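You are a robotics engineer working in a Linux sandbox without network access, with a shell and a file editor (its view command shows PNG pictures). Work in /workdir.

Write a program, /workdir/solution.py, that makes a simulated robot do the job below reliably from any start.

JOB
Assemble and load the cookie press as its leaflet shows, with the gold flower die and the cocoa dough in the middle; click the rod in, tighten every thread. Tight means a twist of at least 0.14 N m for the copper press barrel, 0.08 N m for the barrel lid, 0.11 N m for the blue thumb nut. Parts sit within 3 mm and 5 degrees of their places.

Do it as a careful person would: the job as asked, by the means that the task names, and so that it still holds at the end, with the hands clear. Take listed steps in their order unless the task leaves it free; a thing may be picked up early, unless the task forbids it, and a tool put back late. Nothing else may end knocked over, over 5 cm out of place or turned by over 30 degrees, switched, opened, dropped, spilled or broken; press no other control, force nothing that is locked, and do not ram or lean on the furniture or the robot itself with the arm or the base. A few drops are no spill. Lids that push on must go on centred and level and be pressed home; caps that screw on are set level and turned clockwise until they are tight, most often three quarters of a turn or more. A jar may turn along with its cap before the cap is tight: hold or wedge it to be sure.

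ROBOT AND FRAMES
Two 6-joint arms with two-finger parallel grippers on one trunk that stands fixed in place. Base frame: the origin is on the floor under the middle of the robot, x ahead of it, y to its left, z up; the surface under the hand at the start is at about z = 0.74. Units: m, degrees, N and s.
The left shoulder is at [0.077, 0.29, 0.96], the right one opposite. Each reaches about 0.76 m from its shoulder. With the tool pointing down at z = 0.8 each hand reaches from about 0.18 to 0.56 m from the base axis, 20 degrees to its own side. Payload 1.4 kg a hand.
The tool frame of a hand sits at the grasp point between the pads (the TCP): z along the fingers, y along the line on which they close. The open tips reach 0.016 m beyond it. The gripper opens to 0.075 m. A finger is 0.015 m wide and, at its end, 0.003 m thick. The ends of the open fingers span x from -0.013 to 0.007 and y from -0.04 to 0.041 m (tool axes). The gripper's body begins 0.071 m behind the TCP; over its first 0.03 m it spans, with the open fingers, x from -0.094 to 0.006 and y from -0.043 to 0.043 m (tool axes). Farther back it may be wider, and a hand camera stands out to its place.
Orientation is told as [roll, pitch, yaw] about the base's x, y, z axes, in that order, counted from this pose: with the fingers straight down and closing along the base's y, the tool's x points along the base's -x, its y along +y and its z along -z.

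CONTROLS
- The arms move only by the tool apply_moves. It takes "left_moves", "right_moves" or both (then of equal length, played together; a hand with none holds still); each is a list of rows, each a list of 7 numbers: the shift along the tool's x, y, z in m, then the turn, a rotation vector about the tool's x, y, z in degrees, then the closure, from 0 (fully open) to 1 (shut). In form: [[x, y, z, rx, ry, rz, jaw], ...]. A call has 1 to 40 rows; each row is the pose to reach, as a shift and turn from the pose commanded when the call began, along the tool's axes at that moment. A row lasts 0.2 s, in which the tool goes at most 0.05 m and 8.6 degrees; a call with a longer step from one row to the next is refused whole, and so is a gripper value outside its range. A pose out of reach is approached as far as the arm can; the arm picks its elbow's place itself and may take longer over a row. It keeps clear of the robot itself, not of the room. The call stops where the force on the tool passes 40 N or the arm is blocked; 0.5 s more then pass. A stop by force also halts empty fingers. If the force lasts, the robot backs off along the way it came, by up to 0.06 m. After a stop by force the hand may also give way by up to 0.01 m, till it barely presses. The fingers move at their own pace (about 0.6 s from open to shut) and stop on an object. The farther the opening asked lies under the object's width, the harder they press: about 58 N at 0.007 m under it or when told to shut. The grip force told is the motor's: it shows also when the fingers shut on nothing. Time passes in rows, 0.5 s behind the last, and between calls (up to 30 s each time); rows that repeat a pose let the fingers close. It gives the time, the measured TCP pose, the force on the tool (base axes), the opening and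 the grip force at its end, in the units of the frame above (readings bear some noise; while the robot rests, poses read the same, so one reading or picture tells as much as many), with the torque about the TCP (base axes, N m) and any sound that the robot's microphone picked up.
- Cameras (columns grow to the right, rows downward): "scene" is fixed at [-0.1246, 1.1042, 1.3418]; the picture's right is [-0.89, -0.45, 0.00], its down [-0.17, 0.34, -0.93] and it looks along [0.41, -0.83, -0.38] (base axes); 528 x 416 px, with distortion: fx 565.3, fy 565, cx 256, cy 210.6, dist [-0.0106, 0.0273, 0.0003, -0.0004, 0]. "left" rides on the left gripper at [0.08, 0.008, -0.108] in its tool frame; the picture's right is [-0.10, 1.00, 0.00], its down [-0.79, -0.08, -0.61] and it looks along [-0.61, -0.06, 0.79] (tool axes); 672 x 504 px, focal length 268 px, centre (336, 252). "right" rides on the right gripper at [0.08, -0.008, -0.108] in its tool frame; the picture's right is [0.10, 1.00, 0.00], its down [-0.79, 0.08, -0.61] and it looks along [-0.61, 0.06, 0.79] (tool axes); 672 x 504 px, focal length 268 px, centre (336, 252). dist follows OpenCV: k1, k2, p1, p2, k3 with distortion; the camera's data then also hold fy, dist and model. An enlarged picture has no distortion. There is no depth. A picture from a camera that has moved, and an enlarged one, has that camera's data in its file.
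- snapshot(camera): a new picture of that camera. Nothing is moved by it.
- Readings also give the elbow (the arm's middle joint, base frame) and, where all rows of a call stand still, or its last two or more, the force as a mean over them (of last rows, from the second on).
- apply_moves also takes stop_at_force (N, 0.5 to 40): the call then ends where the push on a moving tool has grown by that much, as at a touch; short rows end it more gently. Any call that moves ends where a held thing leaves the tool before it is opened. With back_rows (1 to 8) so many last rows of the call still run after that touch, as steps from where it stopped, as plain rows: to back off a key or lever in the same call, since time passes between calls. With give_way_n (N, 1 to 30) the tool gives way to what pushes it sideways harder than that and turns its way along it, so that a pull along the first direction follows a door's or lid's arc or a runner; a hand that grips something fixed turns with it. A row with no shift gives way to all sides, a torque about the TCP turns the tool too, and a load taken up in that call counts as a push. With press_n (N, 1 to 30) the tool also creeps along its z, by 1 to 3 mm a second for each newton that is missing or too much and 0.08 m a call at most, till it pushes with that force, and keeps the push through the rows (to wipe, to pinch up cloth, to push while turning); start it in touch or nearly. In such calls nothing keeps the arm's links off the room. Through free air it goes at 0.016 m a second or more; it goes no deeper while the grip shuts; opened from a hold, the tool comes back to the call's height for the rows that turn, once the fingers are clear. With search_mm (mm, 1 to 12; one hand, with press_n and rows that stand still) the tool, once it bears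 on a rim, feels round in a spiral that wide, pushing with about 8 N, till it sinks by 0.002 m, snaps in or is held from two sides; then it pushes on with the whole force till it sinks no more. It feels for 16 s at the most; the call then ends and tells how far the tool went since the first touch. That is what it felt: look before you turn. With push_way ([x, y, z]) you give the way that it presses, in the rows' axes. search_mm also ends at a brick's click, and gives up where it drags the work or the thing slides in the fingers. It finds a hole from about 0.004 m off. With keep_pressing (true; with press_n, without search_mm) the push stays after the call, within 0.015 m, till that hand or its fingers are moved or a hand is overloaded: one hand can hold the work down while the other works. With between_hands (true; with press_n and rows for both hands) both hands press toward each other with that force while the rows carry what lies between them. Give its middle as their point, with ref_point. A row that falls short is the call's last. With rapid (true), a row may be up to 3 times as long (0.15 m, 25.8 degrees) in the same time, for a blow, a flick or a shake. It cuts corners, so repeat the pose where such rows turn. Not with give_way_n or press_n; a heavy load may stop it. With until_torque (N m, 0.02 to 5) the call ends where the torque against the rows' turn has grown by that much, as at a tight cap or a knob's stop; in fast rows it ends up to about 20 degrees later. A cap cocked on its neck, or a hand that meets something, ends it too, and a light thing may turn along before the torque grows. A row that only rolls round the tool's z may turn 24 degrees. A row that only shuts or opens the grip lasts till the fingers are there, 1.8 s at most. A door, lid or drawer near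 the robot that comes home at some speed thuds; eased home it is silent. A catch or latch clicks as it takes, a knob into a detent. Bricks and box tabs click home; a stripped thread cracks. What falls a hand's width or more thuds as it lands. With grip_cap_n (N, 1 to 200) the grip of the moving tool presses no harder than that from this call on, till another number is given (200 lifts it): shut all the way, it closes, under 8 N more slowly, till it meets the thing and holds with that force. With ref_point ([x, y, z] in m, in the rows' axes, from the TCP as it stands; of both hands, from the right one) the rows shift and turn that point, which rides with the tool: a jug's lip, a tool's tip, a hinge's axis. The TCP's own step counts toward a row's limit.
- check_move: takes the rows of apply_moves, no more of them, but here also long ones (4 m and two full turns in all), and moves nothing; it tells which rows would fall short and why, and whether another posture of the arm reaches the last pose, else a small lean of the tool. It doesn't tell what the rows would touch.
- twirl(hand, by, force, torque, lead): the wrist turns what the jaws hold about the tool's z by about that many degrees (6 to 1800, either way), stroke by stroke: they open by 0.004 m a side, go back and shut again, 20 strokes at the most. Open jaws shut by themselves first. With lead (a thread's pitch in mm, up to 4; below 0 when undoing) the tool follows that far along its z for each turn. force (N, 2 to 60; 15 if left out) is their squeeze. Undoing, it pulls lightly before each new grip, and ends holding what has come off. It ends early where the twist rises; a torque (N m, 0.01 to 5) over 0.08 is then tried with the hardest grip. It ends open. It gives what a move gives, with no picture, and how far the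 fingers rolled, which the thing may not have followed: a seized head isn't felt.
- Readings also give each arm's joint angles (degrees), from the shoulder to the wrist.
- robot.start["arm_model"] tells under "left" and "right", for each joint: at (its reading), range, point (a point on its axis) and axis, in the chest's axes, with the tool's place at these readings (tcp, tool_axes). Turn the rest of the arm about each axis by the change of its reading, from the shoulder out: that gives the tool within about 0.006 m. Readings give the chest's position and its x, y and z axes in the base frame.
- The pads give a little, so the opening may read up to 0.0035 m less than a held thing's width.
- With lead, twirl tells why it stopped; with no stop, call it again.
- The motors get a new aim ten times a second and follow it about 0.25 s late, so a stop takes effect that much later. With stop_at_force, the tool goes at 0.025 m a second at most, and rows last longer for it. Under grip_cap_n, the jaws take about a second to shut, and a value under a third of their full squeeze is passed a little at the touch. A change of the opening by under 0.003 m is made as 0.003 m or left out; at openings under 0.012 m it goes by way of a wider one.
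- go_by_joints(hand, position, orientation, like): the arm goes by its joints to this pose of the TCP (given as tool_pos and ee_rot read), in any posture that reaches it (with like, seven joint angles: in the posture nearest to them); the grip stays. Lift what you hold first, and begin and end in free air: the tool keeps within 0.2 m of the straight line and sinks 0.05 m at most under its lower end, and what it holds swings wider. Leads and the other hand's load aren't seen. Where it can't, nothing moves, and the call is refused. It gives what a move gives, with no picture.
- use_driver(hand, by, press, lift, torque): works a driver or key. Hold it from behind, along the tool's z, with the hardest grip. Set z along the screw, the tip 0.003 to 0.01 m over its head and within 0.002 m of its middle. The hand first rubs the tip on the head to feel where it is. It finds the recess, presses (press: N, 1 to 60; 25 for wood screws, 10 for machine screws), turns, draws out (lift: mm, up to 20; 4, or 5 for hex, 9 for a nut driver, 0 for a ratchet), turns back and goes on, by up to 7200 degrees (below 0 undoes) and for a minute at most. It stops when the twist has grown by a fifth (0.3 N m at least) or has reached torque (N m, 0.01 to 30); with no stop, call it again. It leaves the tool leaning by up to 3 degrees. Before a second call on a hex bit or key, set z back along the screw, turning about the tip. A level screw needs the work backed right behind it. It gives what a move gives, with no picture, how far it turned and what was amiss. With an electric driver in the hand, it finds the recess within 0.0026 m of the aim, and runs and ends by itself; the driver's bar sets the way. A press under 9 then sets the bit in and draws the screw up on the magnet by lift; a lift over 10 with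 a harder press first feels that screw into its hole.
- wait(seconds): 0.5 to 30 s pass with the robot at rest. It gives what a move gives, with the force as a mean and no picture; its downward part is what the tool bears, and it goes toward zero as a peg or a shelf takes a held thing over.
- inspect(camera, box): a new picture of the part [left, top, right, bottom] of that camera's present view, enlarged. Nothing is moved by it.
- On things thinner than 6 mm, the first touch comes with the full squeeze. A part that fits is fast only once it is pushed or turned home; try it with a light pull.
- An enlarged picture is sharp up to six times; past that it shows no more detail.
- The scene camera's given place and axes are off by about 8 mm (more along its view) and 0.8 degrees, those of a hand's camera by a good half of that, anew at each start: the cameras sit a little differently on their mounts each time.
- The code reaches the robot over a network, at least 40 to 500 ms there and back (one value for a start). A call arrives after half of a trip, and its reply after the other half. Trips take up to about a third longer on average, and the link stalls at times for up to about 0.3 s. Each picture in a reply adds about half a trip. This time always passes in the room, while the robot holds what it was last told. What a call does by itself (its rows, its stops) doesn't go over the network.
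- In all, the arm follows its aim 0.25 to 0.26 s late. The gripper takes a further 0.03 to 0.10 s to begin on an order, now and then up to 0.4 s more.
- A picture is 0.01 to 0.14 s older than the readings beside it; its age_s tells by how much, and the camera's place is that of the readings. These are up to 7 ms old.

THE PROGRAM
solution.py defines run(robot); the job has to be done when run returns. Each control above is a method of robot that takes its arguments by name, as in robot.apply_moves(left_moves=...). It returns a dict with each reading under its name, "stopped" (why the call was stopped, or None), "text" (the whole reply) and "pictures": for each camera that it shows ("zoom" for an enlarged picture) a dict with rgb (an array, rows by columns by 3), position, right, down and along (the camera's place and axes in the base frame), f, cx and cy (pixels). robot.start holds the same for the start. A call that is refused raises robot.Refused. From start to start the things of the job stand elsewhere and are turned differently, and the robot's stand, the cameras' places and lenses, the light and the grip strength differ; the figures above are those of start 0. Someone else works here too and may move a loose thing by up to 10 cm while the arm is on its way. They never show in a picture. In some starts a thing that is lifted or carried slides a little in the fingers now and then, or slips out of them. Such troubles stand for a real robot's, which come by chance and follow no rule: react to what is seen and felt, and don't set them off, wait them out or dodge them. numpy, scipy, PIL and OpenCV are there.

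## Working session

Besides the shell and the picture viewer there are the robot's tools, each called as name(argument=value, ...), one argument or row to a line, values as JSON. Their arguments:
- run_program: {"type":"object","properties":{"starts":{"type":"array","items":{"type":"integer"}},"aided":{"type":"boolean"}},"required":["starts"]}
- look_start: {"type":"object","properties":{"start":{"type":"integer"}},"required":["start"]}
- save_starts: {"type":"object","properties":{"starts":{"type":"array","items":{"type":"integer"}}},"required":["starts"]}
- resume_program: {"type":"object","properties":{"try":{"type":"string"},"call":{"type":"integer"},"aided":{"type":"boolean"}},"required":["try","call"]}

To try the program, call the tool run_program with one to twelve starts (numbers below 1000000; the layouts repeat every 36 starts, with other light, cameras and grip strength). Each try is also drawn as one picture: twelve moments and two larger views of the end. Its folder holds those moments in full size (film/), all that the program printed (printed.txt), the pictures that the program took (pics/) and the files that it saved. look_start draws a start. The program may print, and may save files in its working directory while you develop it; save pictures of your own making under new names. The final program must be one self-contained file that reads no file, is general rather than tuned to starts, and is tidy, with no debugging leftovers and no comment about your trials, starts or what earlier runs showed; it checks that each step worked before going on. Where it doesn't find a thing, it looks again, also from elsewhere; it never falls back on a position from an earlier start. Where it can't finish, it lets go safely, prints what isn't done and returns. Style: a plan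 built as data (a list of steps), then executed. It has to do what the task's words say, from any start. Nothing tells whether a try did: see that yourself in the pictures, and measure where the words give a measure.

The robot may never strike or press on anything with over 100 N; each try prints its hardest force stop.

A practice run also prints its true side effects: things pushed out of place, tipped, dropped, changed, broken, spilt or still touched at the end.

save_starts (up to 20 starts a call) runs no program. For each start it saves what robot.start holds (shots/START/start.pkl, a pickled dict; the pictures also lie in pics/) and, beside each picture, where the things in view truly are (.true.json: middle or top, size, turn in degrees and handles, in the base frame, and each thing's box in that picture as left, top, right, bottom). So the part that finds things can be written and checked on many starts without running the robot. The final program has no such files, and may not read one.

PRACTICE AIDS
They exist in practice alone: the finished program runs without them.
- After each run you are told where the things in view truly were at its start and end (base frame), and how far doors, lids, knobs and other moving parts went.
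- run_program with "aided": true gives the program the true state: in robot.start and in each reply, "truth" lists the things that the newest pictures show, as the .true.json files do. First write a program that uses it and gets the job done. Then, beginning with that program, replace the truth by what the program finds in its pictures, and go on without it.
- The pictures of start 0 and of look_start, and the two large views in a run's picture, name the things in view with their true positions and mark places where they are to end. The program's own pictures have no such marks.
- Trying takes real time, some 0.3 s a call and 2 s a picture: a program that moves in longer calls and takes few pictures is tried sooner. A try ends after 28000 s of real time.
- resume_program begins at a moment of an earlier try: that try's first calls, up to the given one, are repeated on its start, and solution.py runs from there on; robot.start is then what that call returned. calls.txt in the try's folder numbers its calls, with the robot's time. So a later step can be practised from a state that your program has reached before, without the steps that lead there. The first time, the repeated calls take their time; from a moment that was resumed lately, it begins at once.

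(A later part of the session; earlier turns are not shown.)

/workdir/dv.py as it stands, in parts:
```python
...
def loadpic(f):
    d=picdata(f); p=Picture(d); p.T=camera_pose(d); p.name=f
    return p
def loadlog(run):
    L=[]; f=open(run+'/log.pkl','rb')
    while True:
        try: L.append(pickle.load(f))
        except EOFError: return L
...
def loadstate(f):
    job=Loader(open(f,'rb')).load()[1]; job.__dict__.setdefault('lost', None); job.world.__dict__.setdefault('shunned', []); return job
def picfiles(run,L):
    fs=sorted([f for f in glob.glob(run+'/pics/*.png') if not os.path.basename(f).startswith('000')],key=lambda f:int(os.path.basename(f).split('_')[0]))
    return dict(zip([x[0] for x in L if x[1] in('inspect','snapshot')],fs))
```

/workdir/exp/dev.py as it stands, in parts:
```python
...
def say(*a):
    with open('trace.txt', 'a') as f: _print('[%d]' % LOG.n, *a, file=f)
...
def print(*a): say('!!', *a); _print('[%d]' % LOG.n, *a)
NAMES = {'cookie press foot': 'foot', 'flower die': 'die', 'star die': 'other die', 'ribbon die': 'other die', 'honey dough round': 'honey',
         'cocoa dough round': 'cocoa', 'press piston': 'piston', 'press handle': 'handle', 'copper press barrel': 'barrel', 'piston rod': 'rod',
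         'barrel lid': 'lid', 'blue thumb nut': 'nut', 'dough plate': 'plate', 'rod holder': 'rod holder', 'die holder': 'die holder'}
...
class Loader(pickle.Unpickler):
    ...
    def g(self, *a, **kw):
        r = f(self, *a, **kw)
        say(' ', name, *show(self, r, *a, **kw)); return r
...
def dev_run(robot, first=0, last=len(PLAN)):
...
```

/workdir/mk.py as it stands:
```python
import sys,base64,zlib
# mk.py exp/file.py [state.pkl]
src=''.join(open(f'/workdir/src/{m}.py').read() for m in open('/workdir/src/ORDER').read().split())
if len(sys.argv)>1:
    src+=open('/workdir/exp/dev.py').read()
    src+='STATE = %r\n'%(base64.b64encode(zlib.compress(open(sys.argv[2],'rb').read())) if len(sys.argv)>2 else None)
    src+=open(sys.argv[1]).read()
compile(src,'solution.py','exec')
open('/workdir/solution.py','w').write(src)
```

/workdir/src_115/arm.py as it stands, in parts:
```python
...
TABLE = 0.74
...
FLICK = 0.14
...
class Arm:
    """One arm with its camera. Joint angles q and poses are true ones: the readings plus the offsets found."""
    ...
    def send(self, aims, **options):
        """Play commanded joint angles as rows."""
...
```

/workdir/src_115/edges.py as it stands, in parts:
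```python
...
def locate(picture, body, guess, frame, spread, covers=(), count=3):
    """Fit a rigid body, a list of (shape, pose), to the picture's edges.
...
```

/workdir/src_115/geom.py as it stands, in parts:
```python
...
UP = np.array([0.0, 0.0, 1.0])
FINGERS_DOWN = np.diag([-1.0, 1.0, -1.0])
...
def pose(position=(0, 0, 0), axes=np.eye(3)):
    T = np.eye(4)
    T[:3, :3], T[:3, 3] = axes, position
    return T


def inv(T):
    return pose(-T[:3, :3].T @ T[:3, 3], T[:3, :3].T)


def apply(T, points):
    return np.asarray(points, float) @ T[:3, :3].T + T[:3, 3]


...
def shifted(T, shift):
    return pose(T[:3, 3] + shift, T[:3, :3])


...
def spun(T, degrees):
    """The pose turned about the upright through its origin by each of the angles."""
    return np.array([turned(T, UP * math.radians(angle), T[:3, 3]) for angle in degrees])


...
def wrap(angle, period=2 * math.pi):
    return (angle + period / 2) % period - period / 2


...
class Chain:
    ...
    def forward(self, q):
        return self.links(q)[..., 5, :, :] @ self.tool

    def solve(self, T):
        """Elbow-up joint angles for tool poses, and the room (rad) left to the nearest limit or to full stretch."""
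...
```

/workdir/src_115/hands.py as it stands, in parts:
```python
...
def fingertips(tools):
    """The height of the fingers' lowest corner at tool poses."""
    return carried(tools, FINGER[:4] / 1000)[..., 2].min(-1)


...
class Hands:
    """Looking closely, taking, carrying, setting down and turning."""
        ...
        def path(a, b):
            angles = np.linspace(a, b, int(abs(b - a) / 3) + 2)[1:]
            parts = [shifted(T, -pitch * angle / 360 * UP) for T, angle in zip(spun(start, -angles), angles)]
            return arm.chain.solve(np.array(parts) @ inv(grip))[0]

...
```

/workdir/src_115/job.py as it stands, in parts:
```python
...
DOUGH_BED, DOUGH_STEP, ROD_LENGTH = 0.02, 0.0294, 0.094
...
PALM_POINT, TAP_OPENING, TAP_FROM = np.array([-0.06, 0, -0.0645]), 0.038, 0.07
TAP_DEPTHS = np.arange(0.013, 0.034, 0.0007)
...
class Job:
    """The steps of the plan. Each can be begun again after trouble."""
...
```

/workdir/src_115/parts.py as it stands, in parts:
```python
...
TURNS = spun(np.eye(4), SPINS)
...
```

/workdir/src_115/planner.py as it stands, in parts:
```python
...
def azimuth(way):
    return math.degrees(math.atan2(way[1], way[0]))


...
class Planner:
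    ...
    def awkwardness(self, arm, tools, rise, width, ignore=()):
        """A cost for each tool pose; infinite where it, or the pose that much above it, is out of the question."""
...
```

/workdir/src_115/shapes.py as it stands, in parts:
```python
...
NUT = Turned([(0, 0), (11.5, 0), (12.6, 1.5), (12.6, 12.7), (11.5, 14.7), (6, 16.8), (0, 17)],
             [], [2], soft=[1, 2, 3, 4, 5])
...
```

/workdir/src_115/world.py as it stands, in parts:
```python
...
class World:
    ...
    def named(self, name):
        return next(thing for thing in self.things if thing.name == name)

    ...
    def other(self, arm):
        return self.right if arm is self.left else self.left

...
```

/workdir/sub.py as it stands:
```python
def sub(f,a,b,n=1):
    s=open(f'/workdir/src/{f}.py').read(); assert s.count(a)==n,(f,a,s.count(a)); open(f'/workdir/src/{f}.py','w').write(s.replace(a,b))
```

```bash
cd /workdir && cat > t131.py <<'E'
from dv import *
for run in sys.argv[1:]:
    R='runs/'+run; L=loadlog(R); job=loadstate(R+'/state_16.pkl'); W=job.world; P=picfiles(R,L)
    n15=int([l for l in open(R+'/trace.txt') if 'state 15' in l][0].split(']')[0][1:])
    h=W.named('handle'); T=h.T; out=[]; done=set()
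    for n,name,tag,d in L:
        if name=='note' and tag=='find' and n>=n15 and d['name'] in('nut','handle') and d['T'] is not None and d['T'][2,3]>0.92 and d['n'] not in done and abs(d['T'][:2,3]-T[:2,3]).max()<0.01 and d['T'][2,3]<0.955:
            done.add(d['n'])
            p=loadpic(P[d['n']]); p.T=d['C']; p.hand=[]
            back=inv(p.T); base=pose([*d['T'][:2,3],T[2,3]],T[:3,:3])
            cov=[(NUT,back@d['T'])] if d['name']=='nut' else []
            fits=[locate(p,h.body,back@g,back@pose(g[:3,3]),[.001,.001,.002,.01,.01,.1],cov,1) for g in spun(base,np.arange(-60,21,6))]
            f=max(filter(None,fits),key=lambda f:f.support,default=None)
            if f: out.append('%d:%.1f(%.1f)'%(d['n'],wrap(azimuth((p.T@f.T)[:3,0])-azimuth(T[:3,0]),180),f.support))
    print(run,'handle %.1f rod %.1f'%(azimuth(T[:3,0])%90,azimuth(W.named('rod').T[:3,0])%90),' '.join(out))
E
python3 t131.py 115_start145 114_start106 115_start140 115_start142
```

```text
115_start145 handle 60.2 rod 59.9 671:-0.0(0.9) 703:0.1(0.9) 717:0.1(1.0) 720:0.1(0.9) 729:-0.1(0.9) 739:-0.2(0.9) 747:-0.3(0.9) 755:-0.4(0.8) 763:-0.5(0.8) 772:-0.3(0.9) 781:-0.6(0.9) 790:-0.8(0.9) 800:-0.8(0.8) 809:-1.0(0.8) 818:-1.2(0.8) 828:-1.3(0.8) 837:-1.4(0.6) 846:-2.1(0.7) 856:-1.5(0.7) 865:-1.7(0.6) 874:-1.1(0.5) 895:-19.1(0.6) 914:-15.1(0.8)
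114_start106 handle 58.4 rod 57.3 785:-0.0(0.9) 813:-0.1(0.9) 824:-1.1(0.9) 826:-1.1(0.6) 835:-0.5(0.5) 843:-0.3(0.4) 851:-0.5(0.4) 859:-0.6(0.4) 867:-5.1(0.4) 875:-4.8(0.5) 884:-4.8(0.6) 893:-5.2(0.6) 902:-5.1(0.6) 911:-5.4(0.7) 921:-5.4(0.7) 930:-5.8(0.7) 940:-5.9(0.7) 949:-6.2(0.7) 958:-6.0(0.8) 967:-6.1(0.9) 988:-29.3(0.6) 1009:-4.7(0.9)
115_start140 handle 43.3 rod 34.2 620:-0.0(0.8) 654:0.5(0.9) 666:0.1(0.8) 669:0.4(0.9) 678:-0.2(0.9) 686:-0.7(0.9) 694:-1.0(0.9) 702:-1.1(0.7) 711:-0.6(0.5) 719:-0.4(0.4) 727:0.1(0.4) 735:-0.5(0.4) 743:0.2(0.5) 751:0.0(0.5) 761:-1.4(0.5) 770:-0.6(0.3) 797:-22.6(0.6)
115_start142 handle 60.8 rod 59.0 712:-0.0(0.9) 739:-0.4(0.9) 751:-0.0(0.9) 753:-0.0(0.8) 761:-0.5(0.8) 770:-0.7(0.8) 779:-0.8(0.8) 788:-0.8(0.8) 797:-0.5(0.6) 807:-0.9(0.7) 817:-0.9(0.7) 826:-0.6(0.5) 835:-0.7(0.5) 844:-0.9(0.6) 853:-0.5(0.5) 862:-0.6(0.5) 871:-0.7(0.5) 881:-0.8(0.5) 890:-1.3(0.9) 898:-1.4(0.9) 920:-22.7(0.3) 937:-10.4(0.9)
```

View /workdir/v/a.png

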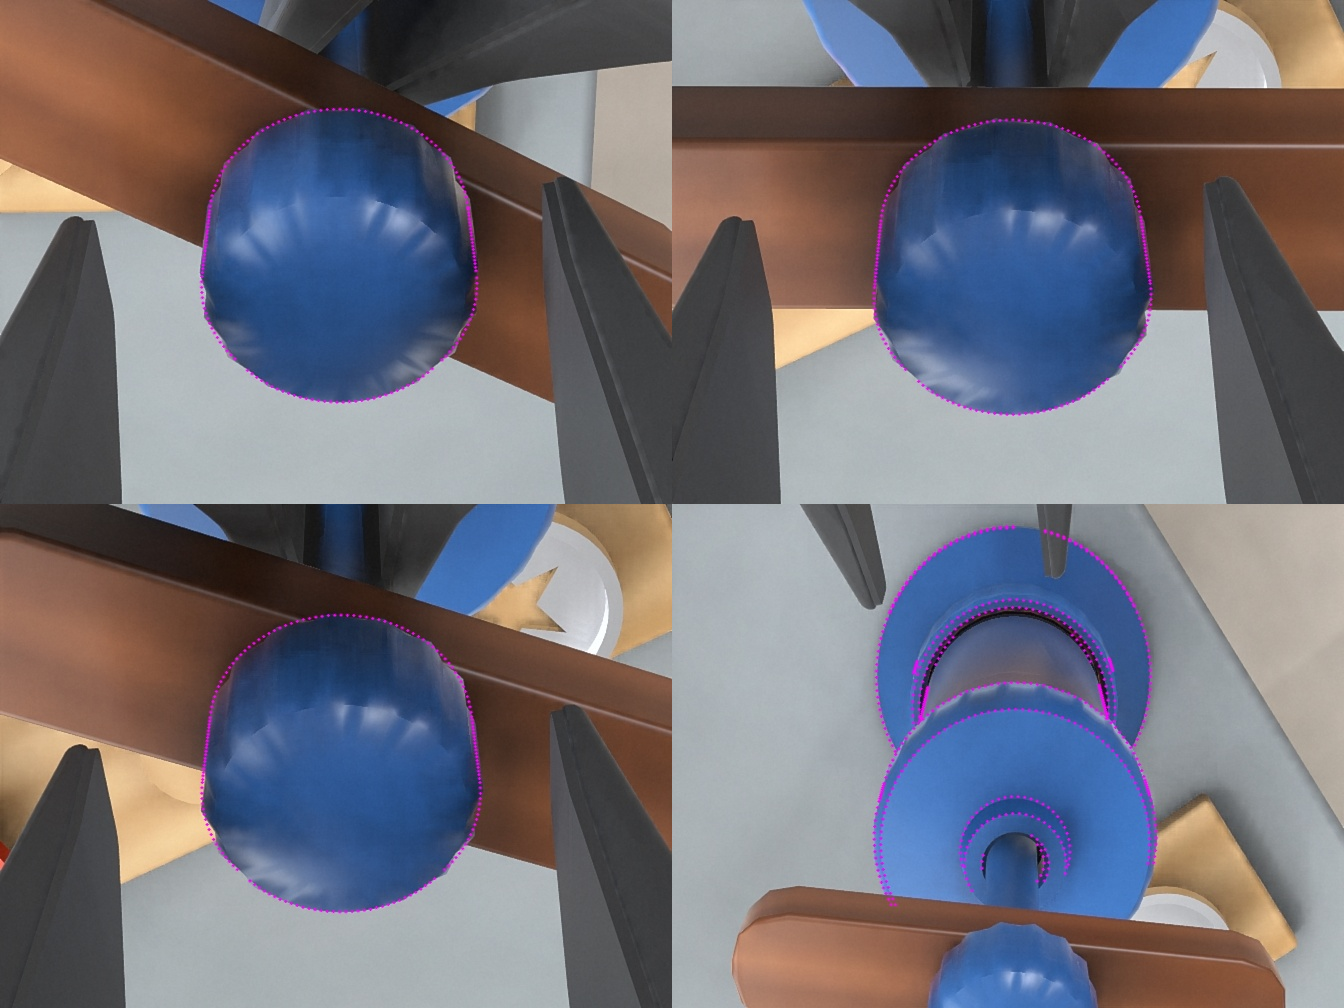

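```bash
cd /workdir && cat > t132.py <<'E'
from dv import *
for run in sys.argv[1:]:
    R='runs/'+run; L=loadlog(R); job=loadstate(R+'/state_16.pkl'); W=job.world; arm=job.worker
    tw=[(int(l.split(']')[0][1:]),l) for l in open(R+'/trace.txt') if 'twist nut' in l]
    k=[i for i,(n,l) in enumerate(tw) if 'asked 70' in l]; a=tw[k[0]-1][0] if k else tw[-2][0]
    out=[]; nut=None
    for n,name,tag,d in L:
        if name=='note' and tag=='find' and d['name']=='nut' and d['T'] is not None:
            nut=d['T']
            if a<n<=tw[-1][0]: out.append('| nut z %.1f:'%((nut[2,3]-TABLE)*1000))
        if name=='note' and tag=='send' and a<n<=tw[-1][0] and d['side']==arm.side and out:
            T=arm.chain.forward(d['q1']+arm.offsets)
            out.append('%.1f(%.0f)'%((fingertips(T)-nut[2,3])*1000,d['force'][2]))
    print(run,' '.join(out))
E
python3 t132.py 115_start145 114_start106 115_start140 115_start141 115_start142 115_start143 115_start144 115_start146 115_start135 115_start136 115_start137
```

```text
115_start145 | nut z 207.7: 5.9(-1) 5.9(-1) 6.0(-0) 5.8(1) 5.8(-0) 5.8(0) 5.8(-0) 5.7(-1) 5.7(-0) 5.5(-1) 5.5(-1) 5.4(-0) 5.3(0) 5.4(-1) 5.5(-2) 5.2(0) 5.2(0) 5.2(0) 5.3(-1) 6.8(1) | nut z 207.4: 7.1(1) 3.1(0) 3.6(0) 3.5(-0) 3.4(-0) 3.3(0) 3.4(1) 3.3(0) 3.6(0)
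114_start106 | nut z 207.5: 5.9(-1) 5.8(0) 5.9(-0) 5.7(0) 5.6(0) 5.4(0) 5.4(-1) 5.3(0) 5.6(-0) 5.5(1) 5.6(0) 5.1(-1) 5.2(0) 5.5(-1) 5.2(-0) 5.2(-0) 5.4(2) 5.3(1) 5.3(0) 4.6(2) | nut z 208.4: 4.6(0) 4.5(1) 4.8(1) 4.8(-0) 4.5(-0) 4.5(0) 4.3(0) 4.2(0) 4.2(0) 4.6(-0) 4.5(0) 4.8(-0)
115_start140 | nut z 207.5: 4.5(-1) 4.6(-1) 4.6(-0) 4.4(1) 4.4(0) 4.5(1) 4.4(-0) 4.3(1) 4.3(1) 3.9(-0) 4.4(-0) 3.9(-0) 4.0(-1) 4.4(0) 4.3(1) 4.4(2) 4.3(-1) 3.7(1)
115_start141 | nut z 205.5: 4.3(-0) 4.3(-0) 4.4(-0) 4.2(-1) 4.3(0) 4.0(-0) 4.0(1) 4.0(-0) 4.0(-1) 4.0(0) 4.4(-0)
115_start142 | nut z 207.3: 4.6(-0) 4.5(0) 4.5(-1) 4.4(0) 4.3(-0) 4.2(-0) 4.2(0) 4.2(1) 4.1(0) 4.2(1) 4.2(0) 4.2(-0) 4.2(0) 4.2(0) 4.1(0) 4.4(-2) 4.3(-1) 4.2(0) 4.3(0) 4.2(0) 4.5(-1) | nut z 207.0: 4.4(-0) 4.3(-0) 4.3(-0) 4.4(-0) 4.4(1) 4.3(0) 4.5(1) 4.8(1)
115_start143 | nut z 208.4: 3.4(1) 6.0(0) 5.9(1) 5.5(1) 5.7(0) 5.5(0) 5.4(-0) 5.4(2) 5.3(-0) 5.3(1) 5.2(0) 5.3(1) 5.2(0) 5.2(-1) 5.1(-0) 5.2(2) 5.3(-1) 5.1(-1) 5.0(2) 5.1(0) 4.2(1) | nut z 208.0: 3.6(2) 3.7(0) 3.7(0) 3.5(1) 3.5(-0) 3.4(-0) 3.5(-0) 3.4(0) 3.4(0) 3.4(-0) 3.3(-0) 3.3(-0)
115_start144 | nut z 206.6: 5.2(-0) 5.2(-0) 4.9(-1) 4.8(-0) 4.8(-0) 4.7(1) 4.7(-1) 4.7(1) 4.7(-1) 4.6(1) 4.7(-0) 4.8(2) 4.8(-1) 5.4(1) 5.2(-1) 5.0(-0) 5.2(-0) 5.4(-1) 5.9(0) | nut z 207.2: 5.2(-0) 5.6(-0) 5.6(-0) 5.4(-1) 5.2(0) 5.5(0) 5.8(1)
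115_start146 | nut z 207.4: 5.8(-1) 5.4(2) 5.4(1) 5.3(1) 5.1(-1) 5.2(0) 5.2(-0) 5.2(1) 5.1(1) 4.9(-0) 4.8(0) 5.2(-1) 5.1(-1) 5.2(0) 5.1(1) 5.2(-1) 5.3(2)
115_start135 | nut z 206.6: 5.7(1) 5.4(-0) 5.4(0) 5.2(-0) 5.1(1) 5.0(1) 5.1(0) 5.1(1) 5.1(0) 5.1(1) 5.1(0) 5.1(1) 5.1(0) 5.6(1) 5.2(1) 5.6(3) 5.6(2) 5.2(-1)
115_start136 | nut z 206.6: 4.8(-1) 5.2(-1) 5.3(-0) 5.1(-1) 5.1(1) 5.0(0) 5.0(-0) 5.0(-0) 5.1(1) 5.0(1) 5.1(0) 5.1(-1) 5.1(-0) 5.0(-0) 5.1(1) 5.4(0) 5.2(-0) 5.7(0)
115_start137 | nut z 207.1: 6.0(-1) 6.1(-0) 6.2(-0) 5.8(-1) 5.7(-0) 5.8(-0) 5.7(-1) 5.7(1) 5.7(0) 5.7(-0) 5.8(0) 5.9(-1) 6.2(-0) 6.1(-0) 5.9(-0) 5.7(0) 6.3(-0)
```

```bash
cd /workdir && python3 t131.py 115_start135 115_start136 115_start137 115_start138 115_start139 115_start141 115_start143 115_start144 115_start146 | sed 's/([0-9.]*)//g; s/ [0-9]*:/ /g'
```

```text
115_start135 handle 29.9 rod 29.3 -0.0 -0.2 -1.2 -1.1 -1.0 -0.3 0.3 0.1 -4.3 -0.1 -0.1 -0.2 -0.4 -0.4 -1.5 -1.1 -18.8
115_start136 handle 14.7 rod 89.2 0.0 0.3 0.8 1.2 1.1 0.7 0.9 1.0 1.1 1.3 1.2 1.5 1.5 1.6 1.8 1.6 1.8 1.8 1.9 1.2 1.6 5.1 -30.8
115_start137 handle 0.6 rod 0.9 -0.2 0.7 0.1 -0.2 -0.6 -0.6 -0.7 -0.6 -0.9 -0.6 -0.9 -0.7 -0.6 -0.5 -0.3 -0.7 -0.0 -0.4 -0.9 -0.9 -13.0
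115_start138 handle 59.3 rod 58.0 -0.0 0.5 0.9 0.5 0.0 0.3 0.3 0.5 0.2 0.1 -0.0 -0.2 -0.1 -0.3 -0.3 -0.5 -0.6 -0.4 -0.3 -9.6
115_start139 handle 75.7 rod 67.6 0.0 -0.7 -0.3 -0.5 -0.6 -0.4 -0.4 -0.5 -0.3 -0.1 -0.1 -0.1 -0.2 0.5 0.1 0.0 0.3 0.3 0.5 0.2 1.0 0.8 -22.9
115_start141 handle 85.9 rod 87.0 0.0 -0.1 -0.1 -0.1 -0.5 -0.5 -0.3 -0.2 -0.1 0.1 0.2 0.4 0.6 0.6 0.8 0.9 0.9 1.0 1.1 1.0 0.9 1.8 1.5 -1.1
115_start143 handle 15.3 rod 16.8 0.0 0.6 -0.7 -0.9 -1.1 -1.5 -1.8 -1.9 -1.0 -2.0 -2.0 -0.7 -5.3 -4.4 -4.6 -4.7 -4.9 -5.0 -4.9 -4.7 -28.1 -42.1
115_start144 handle 29.9 rod 29.2 0.0 -1.0 0.6 0.9 1.0 1.3 0.5 1.1 1.0 1.5 0.6 1.0 1.4 1.4 1.4 1.4 1.4 1.5 1.6 1.8 1.6 0.8 0.8 -36.4 -37.6
115_start146 handle 87.6 rod 86.2 0.0 -0.3 0.1 0.2 -0.2 -0.3 -0.1 -0.0 -0.1 -0.0 -0.1 0.1 0.1 0.0 -0.1 0.1 0.2 0.1 0.3 0.3 0.3 0.4 0.6 0.8 -17.5
```

```bash
cd /workdir && cat > mkrep.py <<'E'
import sys, pickle
from dv import loadlog
run, a, b = sys.argv[1], int(sys.argv[2]), int(sys.argv[3])
calls = [(n, name, kw) for n, name, kw, r in loadlog('runs/' + run) if name not in ('note', 'start', 'inspect', 'snapshot') and a < n <= b]
open('solution.py', 'w').write('CALLS = %r\n' % calls + '''
def run(robot):
    out = open('trace.txt', 'w')
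    def tell(tag):
        d = {t['name']: t for t in robot.snapshot(camera='scene')['truth']}
        print(tag, *['%s %s z %s t %s' % (n[-6:], d[n]['yaw'], d[n]['centre'][2], d[n].get('tilt')) for n in ('cookie press foot', 'piston rod', 'press handle', 'blue thumb nut') if n in d], file=out, flush=True)
    tell('begin')
    for n, name, kw in CALLS:
        r = getattr(robot, name)(**kw)
        tell('%d %.2f %.2f' % (n, r['left_torque'][2], r['right_torque'][2]))
''')
print(len(calls))
E
python3 mkrep.py 115_start145 865 912; sed -n '863,867p' runs/115_start145/calls.txt; python3 - <<'E'
from dv import loadlog
L=loadlog('/workdir/runs/115_start145')
print([(n,name) for n,name,kw,r in L if name!='note' and 862<=n<=876])
E
```

```text
45
863 1208.1 s apply_moves
864 1210.4 s apply_moves
865 1210.5 s inspect
866 1211.5 s apply_moves
867 1212.4 s apply_moves
[(862, 'apply_moves'), (863, 'apply_moves'), (864, 'apply_moves'), (865, 'inspect'), (866, 'apply_moves'), (867, 'apply_moves'), (868, 'apply_moves'), (869, 'apply_moves'), (870, 'apply_moves'), (871, 'apply_moves'), (872, 'apply_moves'), (873, 'apply_moves'), (874, 'inspect'), (875, 'apply_moves'), (876, 'apply_moves')]
```

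resume_program(
  try="115_start145",
  call=865,
  aided=true,
)

```text
start 145: the program ran to its end; ended at 1274 s after 91 calls; force stops 0; side effects: none; picture: runs/118_start145/film.png
truly, at the start (base frame, m): cookie press foot middle [0.667, 0.067, 0.756], turned 80.0 degrees; flower die middle [0.442, 0.259, 0.763], turned -92.0 degrees; honey dough round middle [0.484, -0.145, 0.759], turned -99.0 degrees; cocoa dough round middle [0.428, -0.1, 0.759], turned -99.0 degrees; honey dough round middle [0.417, -0.17, 0.759], turned -99.0 degrees; press piston middle [0.497, 0.131, 0.753], turned -121.0 degrees; press handle middle [0.467, 0.026, 0.746], turned -175.0 degrees; copper press barrel middle [0.646, 0.234, 0.765], turned -56.0 degrees; piston rod middle [0.595, -0.054, 0.795], turned -67.0 degrees; barrel lid middle [0.465, 0.346, 0.751], turned -107.0 degrees; blue thumb nut middle [0.43, 0.098, 0.748], turned -132.0 degrees; dough plate middle [0.443, -0.138, 0.746], turned -99.0 degrees; star die middle [0.362, 0.262, 0.763], turned -92.0 degrees; die holder middle [0.442, 0.259, 0.75], turned -92.0 degrees; sugar bee middle [0.595, 0.46, 0.764], turned 0.0 degrees; sugar flower middle [0.595, 0.505, 0.762], turned 0.0 degrees
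truly, at the end (base frame, m): cookie press foot middle [0.351, 0.172, 0.756], turned 72.0 degrees; press handle middle [0.352, 0.171, 0.937], turned 137.0 degrees; copper press barrel middle [0.351, 0.172, 0.82], turned 66.0 degrees; piston rod middle [0.351, 0.171, 0.906], turned -44.0 degrees; barrel lid middle [0.351, 0.172, 0.876], turned -124.0 degrees; blue thumb nut middle [0.351, 0.171, 0.952], turned -175.0 degrees; star die middle [0.362, 0.262, 0.763], turned -92.0 degrees; die holder middle [0.442, 0.259, 0.75], turned -92.0 degrees; ribbon die middle [0.522, 0.256, 0.763], turned -92.0 degrees; dough plate middle [0.443, -0.138, 0.746], turned -99.0 degrees; rod holder middle [0.594, -0.054, 0.756], turned -67.0 degrees; sugar bee middle [0.595, 0.46, 0.764], turned 0.0 degrees
```

```bash
cd /workdir && cat runs/$(ls runs | tail -1)/trace.txt
```

```text
begin s foot 72.0 z 0.756 t 0 on rod -32.0 z 0.907 t 1 handle 149.0 z 0.938 t 1 mb nut 10.0 z 0.953 t 1
866 -0.02 -0.01 s foot 72.0 z 0.756 t 0 on rod -32.0 z 0.907 t 1 handle 149.0 z 0.938 t 1 mb nut 10.0 z 0.953 t 1
867 -0.02 -0.03 s foot 72.0 z 0.756 t 0 on rod -32.0 z 0.907 t 1 handle 149.0 z 0.938 t 1 mb nut 10.0 z 0.953 t 1
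868 -0.04 0.03 s foot 72.0 z 0.756 t 0 on rod -32.0 z 0.907 t 1 handle 149.0 z 0.938 t 1 mb nut 10.0 z 0.953 t 1
869 0.05 -0.02 s foot 72.0 z 0.756 t 0 on rod -32.0 z 0.907 t 1 handle 149.0 z 0.938 t 1 mb nut -52.0 z 0.952 t 1
870 0.09 0.00 s foot 72.0 z 0.756 t 0 on rod -32.0 z 0.907 t 1 handle 149.0 z 0.938 t 1 mb nut -114.0 z 0.952 t 1
871 -0.01 -0.01 s foot 72.0 z 0.756 t 0 on rod -32.0 z 0.907 t 1 handle 149.0 z 0.938 t 1 mb nut -114.0 z 0.952 t 1
872 0.01 -0.02 s foot 72.0 z 0.756 t 0 on rod -32.0 z 0.907 t 1 handle 149.0 z 0.938 t 1 mb nut -114.0 z 0.952 t 1
873 -0.03 -0.02 s foot 72.0 z 0.756 t 0 on rod -32.0 z 0.907 t 1 handle 149.0 z 0.938 t 1 mb nut -114.0 z 0.952 t 1
875 0.03 -0.02 s foot 72.0 z 0.756 t 0 on rod -32.0 z 0.907 t 1 handle 149.0 z 0.938 t 1 mb nut -114.0 z 0.952 t 1
876 -0.03 0.00 s foot 72.0 z 0.756 t 0 on rod -32.0 z 0.907 t 1 handle 148.0 z 0.938 t 1 mb nut -114.0 z 0.952 t 1
877 -0.03 0.06 s foot 72.0 z 0.756 t 0 on rod -32.0 z 0.907 t 1 handle 148.0 z 0.938 t 1 mb nut -114.0 z 0.952 t 1
878 0.06 -0.05 s foot 72.0 z 0.756 t 0 on rod -32.0 z 0.907 t 1 handle 148.0 z 0.938 t 1 mb nut -119.0 z 0.952 t 1
879 0.04 0.02 s foot 72.0 z 0.756 t 0 on rod -32.0 z 0.907 t 1 handle 148.0 z 0.938 t 1 mb nut -124.0 z 0.952 t 1
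880 0.04 -0.02 s foot 72.0 z 0.756 t 0 on rod -32.0 z 0.907 t 1 handle 148.0 z 0.938 t 1 mb nut -128.0 z 0.952 t 1
881 0.04 -0.08 s foot 72.0 z 0.756 t 0 on rod -32.0 z 0.907 t 0 handle 148.0 z 0.938 t 0 mb nut -133.0 z 0.952 t 0
882 0.07 -0.03 s foot 72.0 z 0.756 t 0 on rod -32.0 z 0.907 t 0 handle 148.0 z 0.938 t 0 mb nut -138.0 z 0.952 t 0
883 0.05 -0.04 s foot 72.0 z 0.756 t 0 on rod -32.0 z 0.907 t 0 handle 148.0 z 0.938 t 0 mb nut -143.0 z 0.952 t 0
884 0.14 -0.11 s foot 72.0 z 0.757 t 0 on rod -32.0 z 0.907 t 0 handle 148.0 z 0.938 t 0 mb nut -148.0 z 0.952 t 0
885 0.10 -0.08 s foot 72.0 z 0.757 t 0 on rod -36.0 z 0.907 t 1 handle 144.0 z 0.938 t 1 mb nut -152.0 z 0.952 t 1
886 0.15 -0.11 s foot 72.0 z 0.756 t 0 on rod -41.0 z 0.907 t 0 handle 139.0 z 0.938 t 0 mb nut -158.0 z 0.952 t 0
887 0.20 -0.08 s foot 72.0 z 0.757 t 0 on rod -44.0 z 0.907 t 1 handle 136.0 z 0.938 t 1 mb nut -162.0 z 0.952 t 1
888 0.22 -0.19 s foot 71.0 z 0.757 t 0 on rod -47.0 z 0.907 t 1 handle 133.0 z 0.938 t 1 mb nut -167.0 z 0.952 t 1
889 0.15 -0.18 s foot 71.0 z 0.756 t 0 on rod -51.0 z 0.906 t 1 handle 129.0 z 0.937 t 1 mb nut -172.0 z 0.952 t 1
890 0.15 -0.13 s foot 71.0 z 0.757 t 0 on rod -56.0 z 0.906 t 1 handle 125.0 z 0.938 t 1 mb nut -177.0 z 0.952 t 1
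891 0.23 -0.15 s foot 71.0 z 0.756 t 0 on rod -56.0 z 0.906 t 1 handle 124.0 z 0.938 t 1 mb nut 179.0 z 0.952 t 1
892 0.06 -0.04 s foot 71.0 z 0.756 t 0 on rod -56.0 z 0.906 t 1 handle 124.0 z 0.938 t 1 mb nut 179.0 z 0.952 t 1
893 0.02 0.00 s foot 71.0 z 0.756 t 0 on rod -56.0 z 0.906 t 1 handle 124.0 z 0.938 t 1 mb nut 179.0 z 0.952 t 1
894 -0.03 -0.05 s foot 71.0 z 0.756 t 0 on rod -56.0 z 0.906 t 1 handle 124.0 z 0.938 t 1 mb nut 179.0 z 0.952 t 1
896 0.01 0.00 s foot 71.0 z 0.756 t 0 on rod -56.0 z 0.906 t 1 handle 124.0 z 0.938 t 1 mb nut 179.0 z 0.952 t 1
897 -0.01 -0.05 s foot 71.0 z 0.756 t 0 on rod -56.0 z 0.906 t 1 handle 124.0 z 0.938 t 1 mb nut 179.0 z 0.952 t 1
898 0.00 -0.01 s foot 71.0 z 0.756 t 0 on rod -56.0 z 0.906 t 1 handle 124.0 z 0.938 t 1 mb nut 179.0 z 0.952 t 1
899 0.03 -0.04 s foot 71.0 z 0.756 t 0 on rod -56.0 z 0.907 t 1 handle 124.0 z 0.938 t 1 mb nut 179.0 z 0.952 t 1
900 0.26 -0.18 s foot 71.0 z 0.756 t 0 on rod -57.0 z 0.907 t 1 handle 123.0 z 0.938 t 1 mb nut 176.0 z 0.952 t 1
901 0.30 -0.24 s foot 71.0 z 0.757 t 0 on rod -59.0 z 0.907 t 2 handle 121.0 z 0.938 t 2 mb nut 171.0 z 0.953 t 2
902 0.33 -0.22 s foot 71.0 z 0.757 t 0 on rod -60.0 z 0.907 t 2 handle 120.0 z 0.938 t 2 mb nut 169.0 z 0.953 t 2
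903 0.24 -0.21 s foot 72.0 z 0.757 t 0 on rod -60.0 z 0.907 t 2 handle 120.0 z 0.938 t 2 mb nut 168.0 z 0.953 t 2
904 0.24 -0.18 s foot 72.0 z 0.757 t 0 on rod -61.0 z 0.907 t 2 handle 120.0 z 0.938 t 2 mb nut 168.0 z 0.953 t 2
905 0.26 -0.17 s foot 72.0 z 0.757 t 0 on rod -61.0 z 0.907 t 2 handle 120.0 z 0.938 t 2 mb nut 167.0 z 0.953 t 2
906 0.01 -0.07 s foot 72.0 z 0.756 t 0 on rod -61.0 z 0.907 t 2 handle 120.0 z 0.938 t 2 mb nut 168.0 z 0.953 t 2
907 0.08 -0.04 s foot 72.0 z 0.756 t 0 on rod -61.0 z 0.907 t 2 handle 120.0 z 0.938 t 2 mb nut 168.0 z 0.953 t 2
908 -0.02 -0.05 s foot 72.0 z 0.756 t 0 on rod -61.0 z 0.907 t 2 handle 120.0 z 0.938 t 2 mb nut 168.0 z 0.953 t 2
909 -0.02 0.00 s foot 72.0 z 0.756 t 0 on rod -61.0 z 0.907 t 2 handle 120.0 z 0.938 t 2 mb nut 168.0 z 0.953 t 2
910 -0.05 -0.01 s foot 72.0 z 0.756 t 0 on rod -61.0 z 0.907 t 2 handle 120.0 z 0.938 t 2 mb nut 168.0 z 0.953 t 2
911 -0.04 -0.01 s foot 72.0 z 0.756 t 0 on rod -44.0 z 0.906 t 0 handle 137.0 z 0.937 t 0 mb nut -175.0 z 0.952 t 0
912 0.01 -0.03 s foot 72.0 z 0.756 t 0 on rod -44.0 z 0.906 t 0 handle 137.0 z 0.937 t 0 mb nut -175.0 z 0.952 t 0
```

```bash
cd /workdir && cp final_116.py solution.py && python3 - <<'E'
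from dv import *
A=loadlog('runs/115_start145'); B=loadlog('runs/117_start145')
a=[d for n,name,kw,d in A if name!='note' and n in(700,701,702,703,704,705,706)]
for d in a: print(d.get('t'),d.get('left_tool_pos'),d.get('left_ee_rot'),d.get('left_ft_force'))
print()
for n,name,kw,d in [x for x in B if x[1]!='note'][:5]: print(n,name,d.get('t'),d.get('left_tool_pos'),d.get('left_ee_rot'),d.get('left_ft_force'))
E
ls runs/117_start145/pics | head -5; ls runs/118_start145/pics | head -4; ls runs/115_start145/pics | tail -32 | grep png | tr '\n' ' '
```

```text
989.4 [0.3517, 0.174, 0.9719] [0.7, -7.5, -29.1] [-1.0, 1.1, -0.1]
990.9 [0.3526, 0.1737, 0.9924] [0.8, -7.6, -29.1] [-2.2, 1.1, -0.7]
None None None None
None None None None
996.0 [0.2794, 0.4036, 0.9795] [1.5, 0.8, 25.6] [1.2, 1.1, 1.6]
1004.7 [0.2789, 0.4037, 0.9793] [1.5, 0.8, 25.6] [2.2, 0.6, 0.3]
1005.6 [0.2789, 0.4037, 0.9793] [1.5, 0.8, 25.6] [2.6, 0.5, 1.0]

0 start 991.5 [0.3525, 0.1739, 0.9922] [0.8, -7.6, -29.1] [-2.3, 0.3, -1.1]
704 apply_moves 996.3 [0.2791, 0.4037, 0.9807] [1.6, 0.6, 25.5] [1.4, 0.1, 0.6]
705 apply_moves 1005.0 [0.2788, 0.4039, 0.9805] [1.6, 0.6, 25.6] [1.8, -0.4, 1.0]
706 apply_moves 1005.9 [0.2787, 0.4039, 0.9805] [1.6, 0.6, 25.6] [1.5, 0.0, -0.1]
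707 inspect None None None None
754_zoom.json
754_zoom.png
755_scene.json
755_scene.png
759_zoom.json
1000_scene.json
1000_scene.png
1002_scene.json
1002_scene.png
814_zoom.png 823_zoom.png 833_zoom.png 842_zoom.png 852_zoom.png 861_zoom.png 870_zoom.png 881_zoom.png 890_zoom.png 899_zoom.png 909_zoom.png 918_zoom.png 928_zoom.png 949_zoom.png 967_zoom.png 968_zoom.png 
```

```bash
cd /workdir && grep -l "did not click" runs/11[0-6]*/printed.txt; grep -n -B8 -A3 "did not click" runs/115_start139/trace.txt | cut -c1-160; python3 - <<'E'
from dv import *
L=loadlog('runs/115_start139')
n0=[int(l.split(']')[0][1:]) for l in open('runs/115_start139/trace.txt') if 'did not click' in l][0]
for n,name,kw,d in L:
    if name=='apply_moves' and n0-3<=n<=n0:
        print(n,{k:(np.round(v,3).tolist() if k.endswith('moves') else v) for k,v in kw.items()}); print('   ',d['stopped'],'|',[l for l in d['text'].splitlines() if ':' not in l[:22] or 'reach' in l])
E
```

```text
runs/115_start139/printed.txt
runs/116_start154/printed.txt
214-[434]   find rod sup 0.88 seen 195 shift [-0.76  0.32  0.45] turn [-0.07 -1.06  0.03]
215-[434]   in_place rod True [ -0.16   0.25 121.49] tilt 1.0
216-[434] == state 10 t 588 real 535 s
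217-[434] == step 10 click rod
218-[436]   find foot sup 0.89 seen 939 shift [-3.92  1.09  0.23] turn [-0.04  0.51  0.  ]
219-[437]   find rod sup 0.88 seen 174 shift [-0.23  0.06  0.07] turn [-0.02  0.11  0.08]
220-[440]   flick bottom -9.4
221-[441]   flick bottom -10.1
222:[441] !! click rod: the rod did not click
223-[444]   find foot sup 0.89 seen 936 shift [ 0.62 -0.01  0.87] turn [-0.04 -0.13  0.  ]
224-[445]   find rod sup 0.88 seen 174 shift [-0.33  0.02  0.23] turn [0.04 0.18 0.07]
225-[447]   flick bottom -11.6
438 {'left_moves': [[0.005, 0.001, -0.001, 0.056, 0.514, 0.022, 0.494]]}
    None | ["left joints allow a turn about the tool's z of: [120.0, -120.0]"]
439 {'left_moves': [[-0.002, -0.001, -0.0, -0.417, -0.447, 0.012, 0.494]]}
    None | ["left joints allow a turn about the tool's z of: [120.0, -120.0]"]
440 {'left_moves': [[0.0, 0.0, -0.057, 0.016, -0.575, 0.002, 0.494], [0.001, 0.0, -0.022, 0.001, 0.0, 0.0, 0.494], [-0.001, -0.0, 0.013, -0.001, -0.0, -0.0, 0.494], [-0.002, -0.0, 0.048, -0.002, -0.0, -0.0, 0.494], [-0.004, -0.0, 0.083, -0.004, -0.0, -0.0, 0.494], [0.0, 0.0, -0.057, 0.016, -0.575, 0.002, 0.494]], 'rapid': True}
    None | ["left joints allow a turn about the tool's z of: [120.0, -120.0]"]
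441 {'left_moves': [[0.001, 0.0, 0.001, -0.004, 0.167, -0.001, 0.494], [0.001, -0.0, 0.035, -0.015, 0.575, -0.002, 0.494], [-0.0, -0.0, 0.07, -0.017, 0.575, -0.002, 0.494], [-0.001, -0.0, 0.105, -0.018, 0.575, -0.002, 0.494], [-0.003, -0.0, 0.14, -0.02, 0.575, -0.002, 0.494], [0.001, 0.0, 0.001, -0.004, 0.167, -0.001, 0.494]], 'rapid': True}
    None | ['left hand out of reach, approached as far as the arm can: row 6 (row 6: joint 4 at its end (1 is at the shoulder); short by 0.004 m and 0.0 degrees)', "left joints allow a turn about the tool's z of: [120.0, -120.0]"]
```

```bash
cd /workdir && cat runs/116_start154/printed.txt; awk '{print $1,$2,$4}' runs/116_start154/calls.txt | sed -n '470,640p' | awk '{printf "%s:%s%s ", $1,$2,substr($3,1,1)}'
```

```text
click rod: the rod did not click
click rod: the rod did not click
click rod: the rod did not click
click rod: the rod did not click
click rod: the rod did not click
click rod: the rod did not click
click rod: the rod did not click
The cookie press is assembled and loaded.
470:778.2a 471:778.6i 472:779.2i 473:780.5a 474:782.5a 475:783.6g 476:785.2a 477:785.5i 478:786.2i 479:787.4a 480:788.4a 481:790.6a 482:792.6a 483:794.7a 484:796.7a 485:798.7a 486:799.8g 487:801.4a 488:801.7i 489:802.4i 490:803.6a 491:804.6a 492:805.7a 493:806.7g 494:808.6a 495:808.9i 496:809.5i 497:810.8a 498:811.8a 499:813.8a 500:814.9g 501:816.7a 502:817.0i 503:817.7i 504:819.0a 505:820.0a 506:822.1a 507:824.0a 508:826.1a 509:828.1a 510:829.2g 511:830.9a 512:831.3i 513:831.9i 514:833.2a 515:835.2a 516:837.4a 517:839.5a 518:841.5a 519:843.6a 520:845.6a 521:850.6a 522:850.9i 523:853.4a 524:854.4a 525:854.9i 526:856.2a 527:857.2a 528:858.3a 529:860.4a 530:862.3a 531:862.6i 532:866.1a 533:866.4i 534:867.0i 535:867.6i 536:870.2a 537:871.8a 538:872.1i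 539:873.5a 540:874.6a 541:874.9i 542:876.7a 543:878.2a 544:879.6a 545:881.0a 546:882.4a 547:883.9a 548:885.3a 549:886.8a 550:888.2a 551:889.6a 552:891.1a 553:892.3a 554:893.8a 555:895.2a 556:896.8a 557:898.2a 558:899.9a 559:901.3a 560:902.8a 561:904.2a 562:905.6a 563:907.0a 564:908.4a 565:909.9a 566:911.5a 567:912.5a 568:914.0a 569:917.2a 570:917.5i 571:918.1i 572:922.6a 573:922.9i 574:923.5i 575:925.8a 576:927.4a 577:927.7i 578:929.0a 579:930.0a 580:932.4a 581:933.8a 582:936.1a 583:938.1a 584:940.1a 585:942.1a 586:944.1a 587:946.2a 588:947.2a 589:948.2a 590:949.8a 591:953.8a 592:954.0i 593:955.4a 594:957.8a 595:959.2a 596:961.3a 597:963.3a 598:965.3a 599:967.4a 600:969.4a 601:971.4a 602:972.5a 603:973.5a 604:974.7a 605:978.1a 606:978.4i 607:980.0a 608:981.0a 609:982.0a 610:983.0a 611:985.4a 612:986.4a 613:988.5a 614:990.5a 615:992.5a 616:994.5a 617:996.5a 618:997.6a 619:998.6a 620:1000.1a 621:1002.5a 622:1002.8i 623:1004.2a 624:1005.4a 625:1007.8a 626:1008.8a 627:1009.8a 628:1010.8a 629:1011.9a 630:1012.9a 631:1013.9a 632:1014.9a 633:1016.0a 634:1017.0a 635:1018.0a 636:1019.3w 637:1020.4a 638:1021.4a 639:1022.8a 640:1024.8a 
```

```bash
cd /workdir && cat > t133.py <<'E'
from dv import *
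for R in sorted(glob.glob('runs/11[045]_start*')):
    if not os.path.exists(R+'/state_10.pkl'): continue
    try: job=loadstate(R+'/state_10.pkl')
    except Exception as e: print(R,'load',e); continue
    W=job.world; arm=job.worker; rod=W.named('rod')
    tools = pose(apply(rod.T, ROD_LENGTH * UP)) @ TURNS @ pose(axes=FINGERS_DOWN) @ pose(-PALM_POINT)
    a=job.planner.awkwardness(arm, tools, TAP_FROM, TAP_OPENING, W.pressed)
    b=job.planner.awkwardness(arm, tools, FLICK-TAP_DEPTHS[0], TAP_OPENING, W.pressed)
    room=arm.chain.solve(np.array([shifted(t,(FLICK-TAP_DEPTHS[0])*UP) for t in tools]))[1]
    print(R[5:],arm.side,'%.3f'%np.linalg.norm((rod.T[:3,3]-arm.base)[:2]),'now %d %.1f room %.3f'%(a.argmin(),a.min(),room[a.argmin()]),'new %d %.1f room %.3f'%(b.argmin(),b.min(),room[b.argmin()]),'best room %.3f'%room[np.isfinite(a)].max())
E
python3 t133.py; sed -n '/def solve/,/^    def \|^class \|^def /p' src/geom.py
```

```text
110_start104 left 0.300 now 0 0.6 room 0.111 new 0 1.5 room 0.111 best room 0.111
110_start105 left 0.322 now 23 0.7 room 0.079 new 23 2.1 room 0.079 best room 0.079
110_start107 left 0.300 now 23 0.9 room -0.014 new 0 inf room -0.015 best room -0.014
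110_start108 left 0.316 now 23 0.7 room 0.057 new 23 2.8 room 0.057 best room 0.057
110_start109 left 0.341 now 22 0.8 room 0.017 new 0 inf room 0.016 best room 0.017
110_start110 left 0.323 now 23 0.7 room 0.042 new 0 inf room 0.042 best room 0.042
110_start111 left 0.340 now 22 0.7 room 0.059 new 22 2.7 room 0.059 best room 0.059
110_start112 left 0.313 now 0 0.6 room 0.089 new 0 1.8 room 0.089 best room 0.089
110_start113 left 0.256 now 2 0.9 room 0.073 new 2 2.4 room 0.073 best room 0.079
110_start114 left 0.275 now 0 0.7 room 0.158 new 0 1.2 room 0.158 best room 0.159
110_start115 left 0.295 now 23 0.7 room 0.080 new 23 2.1 room 0.080 best room 0.080
114_start106 left 0.355 now 23 0.9 room -0.025 new 0 inf room -0.025 best room -0.025
114_start116 left 0.303 now 0 0.6 room 0.111 new 0 1.5 room 0.111 best room 0.111
114_start123 left 0.305 now 22 0.7 room 0.080 new 22 2.1 room 0.080 best room 0.080
114_start126 left 0.296 now 0 0.7 room 0.089 new 0 1.9 room 0.089 best room 0.089
114_start127 left 0.289 now 0 0.8 room 0.041 new 0 inf room 0.041 best room 0.041
114_start128 left 0.307 now 23 0.7 room 0.072 new 23 2.3 room 0.072 best room 0.072
114_start129 left 0.309 now 23 0.7 room 0.059 new 23 2.8 room 0.059 best room 0.059
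114_start130 left 0.325 now 0 0.6 room 0.116 new 0 1.5 room 0.116 best room 0.116
114_start131 left 0.297 now 0 0.7 room 0.060 new 0 2.7 room 0.060 best room 0.060
114_start132 left 0.290 now 0 0.7 room 0.083 new 0 2.0 room 0.083 best room 0.083
114_start133 left 0.306 now 0 0.6 room 0.098 new 0 1.7 room 0.098 best room 0.098
114_start134 left 0.314 now 0 0.7 room 0.040 new 0 inf room 0.040 best room 0.040
115_start135 left 0.300 now 0 0.7 room 0.073 new 0 2.2 room 0.073 best room 0.073
115_start136 left 0.271 now 0 0.7 room 0.105 new 0 1.7 room 0.105 best room 0.107
115_start137 left 0.303 now 0 0.7 room 0.090 new 0 1.9 room 0.090 best room 0.090
115_start138 left 0.310 now 0 0.7 room 0.037 new 0 inf room 0.037 best room 0.037
115_start139 left 0.340 now 23 0.8 room 0.000 new 0 inf room -0.000 best room 0.000
115_start140 left 0.299 now 0 0.6 room 0.110 new 0 1.5 room 0.110 best room 0.110
115_start141 left 0.318 now 23 0.7 room 0.079 new 23 2.1 room 0.079 best room 0.079
115_start142 left 0.358 now 23 0.9 room -0.021 new 0 inf room -0.022 best room -0.021
115_start143 left 0.302 now 23 0.9 room -0.016 new 0 inf room -0.016 best room -0.016
115_start144 left 0.315 now 23 0.7 room 0.057 new 23 2.8 room 0.057 best room 0.057
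115_start145 left 0.328 now 22 0.8 room 0.034 new 0 inf room 0.033 best room 0.034
115_start146 left 0.325 now 23 0.7 room 0.044 new 0 inf room 0.044 best room 0.044
    def solve(self, T):
        """Elbow-up joint angles for tool poses, and the room (rad) left to the nearest limit or to full stretch."""
        D = np.asarray(T) @ inv(self.tool)
        a, p = self.axes, self.points
        wrist = D[..., :3, :3] @ self.wrist + D[..., :3, 3]
        d1 = angle_about(a[0], self.wrist - p[0], wrist - p[0])
        back = turns_about(a[0], -d1)
        R = back @ D[..., :3, :3]
        wrist = (back @ (wrist - p[0])[..., None])[..., 0] + p[0]
        roll_axis = R @ a[5]
        side = np.cross(a[4], a[5]) @ a[1]
        d5 = (np.arcsin(np.clip(roll_axis @ a[1], -1, 1)) - math.asin(a[5] @ a[1])) * np.sign(side)
        R5 = turns_about(a[4], d5)
        pitch = angle_about(a[1], R5 @ a[5], roll_axis)
        Rp = turns_about(a[1], pitch)
        d6 = angle_about(a[5], a[4], np.swapaxes(Rp @ R5, -1, -2) @ R @ a[4])
        reach = wrist - Rp @ (self.wrist - p[3]) - p[1]
        flat = np.eye(3) - np.outer(a[1], a[1])
        upper, fore = flat @ (p[2] - p[1]), flat @ (p[3] - p[2])
        lu, lf = np.linalg.norm(upper), np.linalg.norm(fore)
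        cosine = (np.sum((reach @ flat) ** 2, -1) - lu ** 2 - lf ** 2) / (2 * lu * lf)
        bend = angle_about(a[1], upper, fore)
        d3 = np.sign(bend) * np.arccos(np.clip(cosine, -1, 1)) - bend
        d2 = angle_about(a[1], upper + turns_about(a[1], d3) @ fore, reach)
        q = self.q0 + np.stack([d1, d2, d3, pitch - d2 - d3, d5, d6], -1)
        middle = (self.low + self.high) / 2
        q = middle + wrap(q - middle)
        return q, np.minimum(np.minimum(q - self.low, self.high - q).min(-1), 1.5 * (1 - np.abs(cosine)))
```

```bash
cd /workdir && python3 - <<'E'
from sub import sub
sub('arm', '''        path = self.chain.solve(aims)[0]
        self.send(path - self.offsets, rapid=True)''', '''        path = np.clip(self.chain.solve(aims)[0], self.chain.low + 0.015, self.chain.high - 0.015)
        self.send(path - self.offsets, rapid=True)''')
E
cat > exp/full2.py <<'E'
JOB = [None]
def yaws_now(tag):
    job = JOB[0]; holder = job.world.other(job.worker)
    LOG.snapshot(camera=holder.side if holder.anchored else 'scene'); d = {NAMES.get(t['name']): t for t in LOG.truth or []}
    rel = '%+d' % wrap(d['handle']['yaw'] - d['rod']['yaw'], 90) if 'rod' in d and 'handle' in d else '?'
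    say('   TRUE', tag, 'rel', rel, *['%s %s z %s t %s' % (n, d[n]['yaw'], d[n]['centre'][2], d[n].get('tilt')) for n in ('rod', 'handle', 'nut') if n in d])
_follow = Arm.follow
WATCH = [False]
def follow(self, *a, **kw):
    _follow(self, *a, **kw)
    if WATCH[0]: yaws_now('tq %.2f' % self.torque[2])
Arm.follow = follow
_twist = Hands.twist
def twist(self, arm, thing, grip, angles, push, limit):
    WATCH[0] = angles[0] == 5 and thing.name == 'nut'
    if thing.name == 'nut': yaws_now('gripped')
    r = _twist(self, arm, thing, grip, angles, push, limit)
    WATCH[0] = False
    return r
Hands.twist = twist
_tighten = Job.tighten
def tighten(self, arm, thing, yaws):
    JOB[0] = self
    if thing.name == 'nut': yaws_now('held')
    _tighten(self, arm, thing, yaws)
    if thing.name == 'nut': yaws_now('tight')
Job.tighten = tighten
_hold = Job.hold_rod
def hold_rod(self):
    JOB[0] = self; yaws_now('before hold')
    return _hold(self)
Job.hold_rod = hold_rod
def run(robot):
    dev_run(robot)
    if JOB[0]: yaws_now('end')
E
python3 mk.py exp/full2.py
```

```text
(no output)
```

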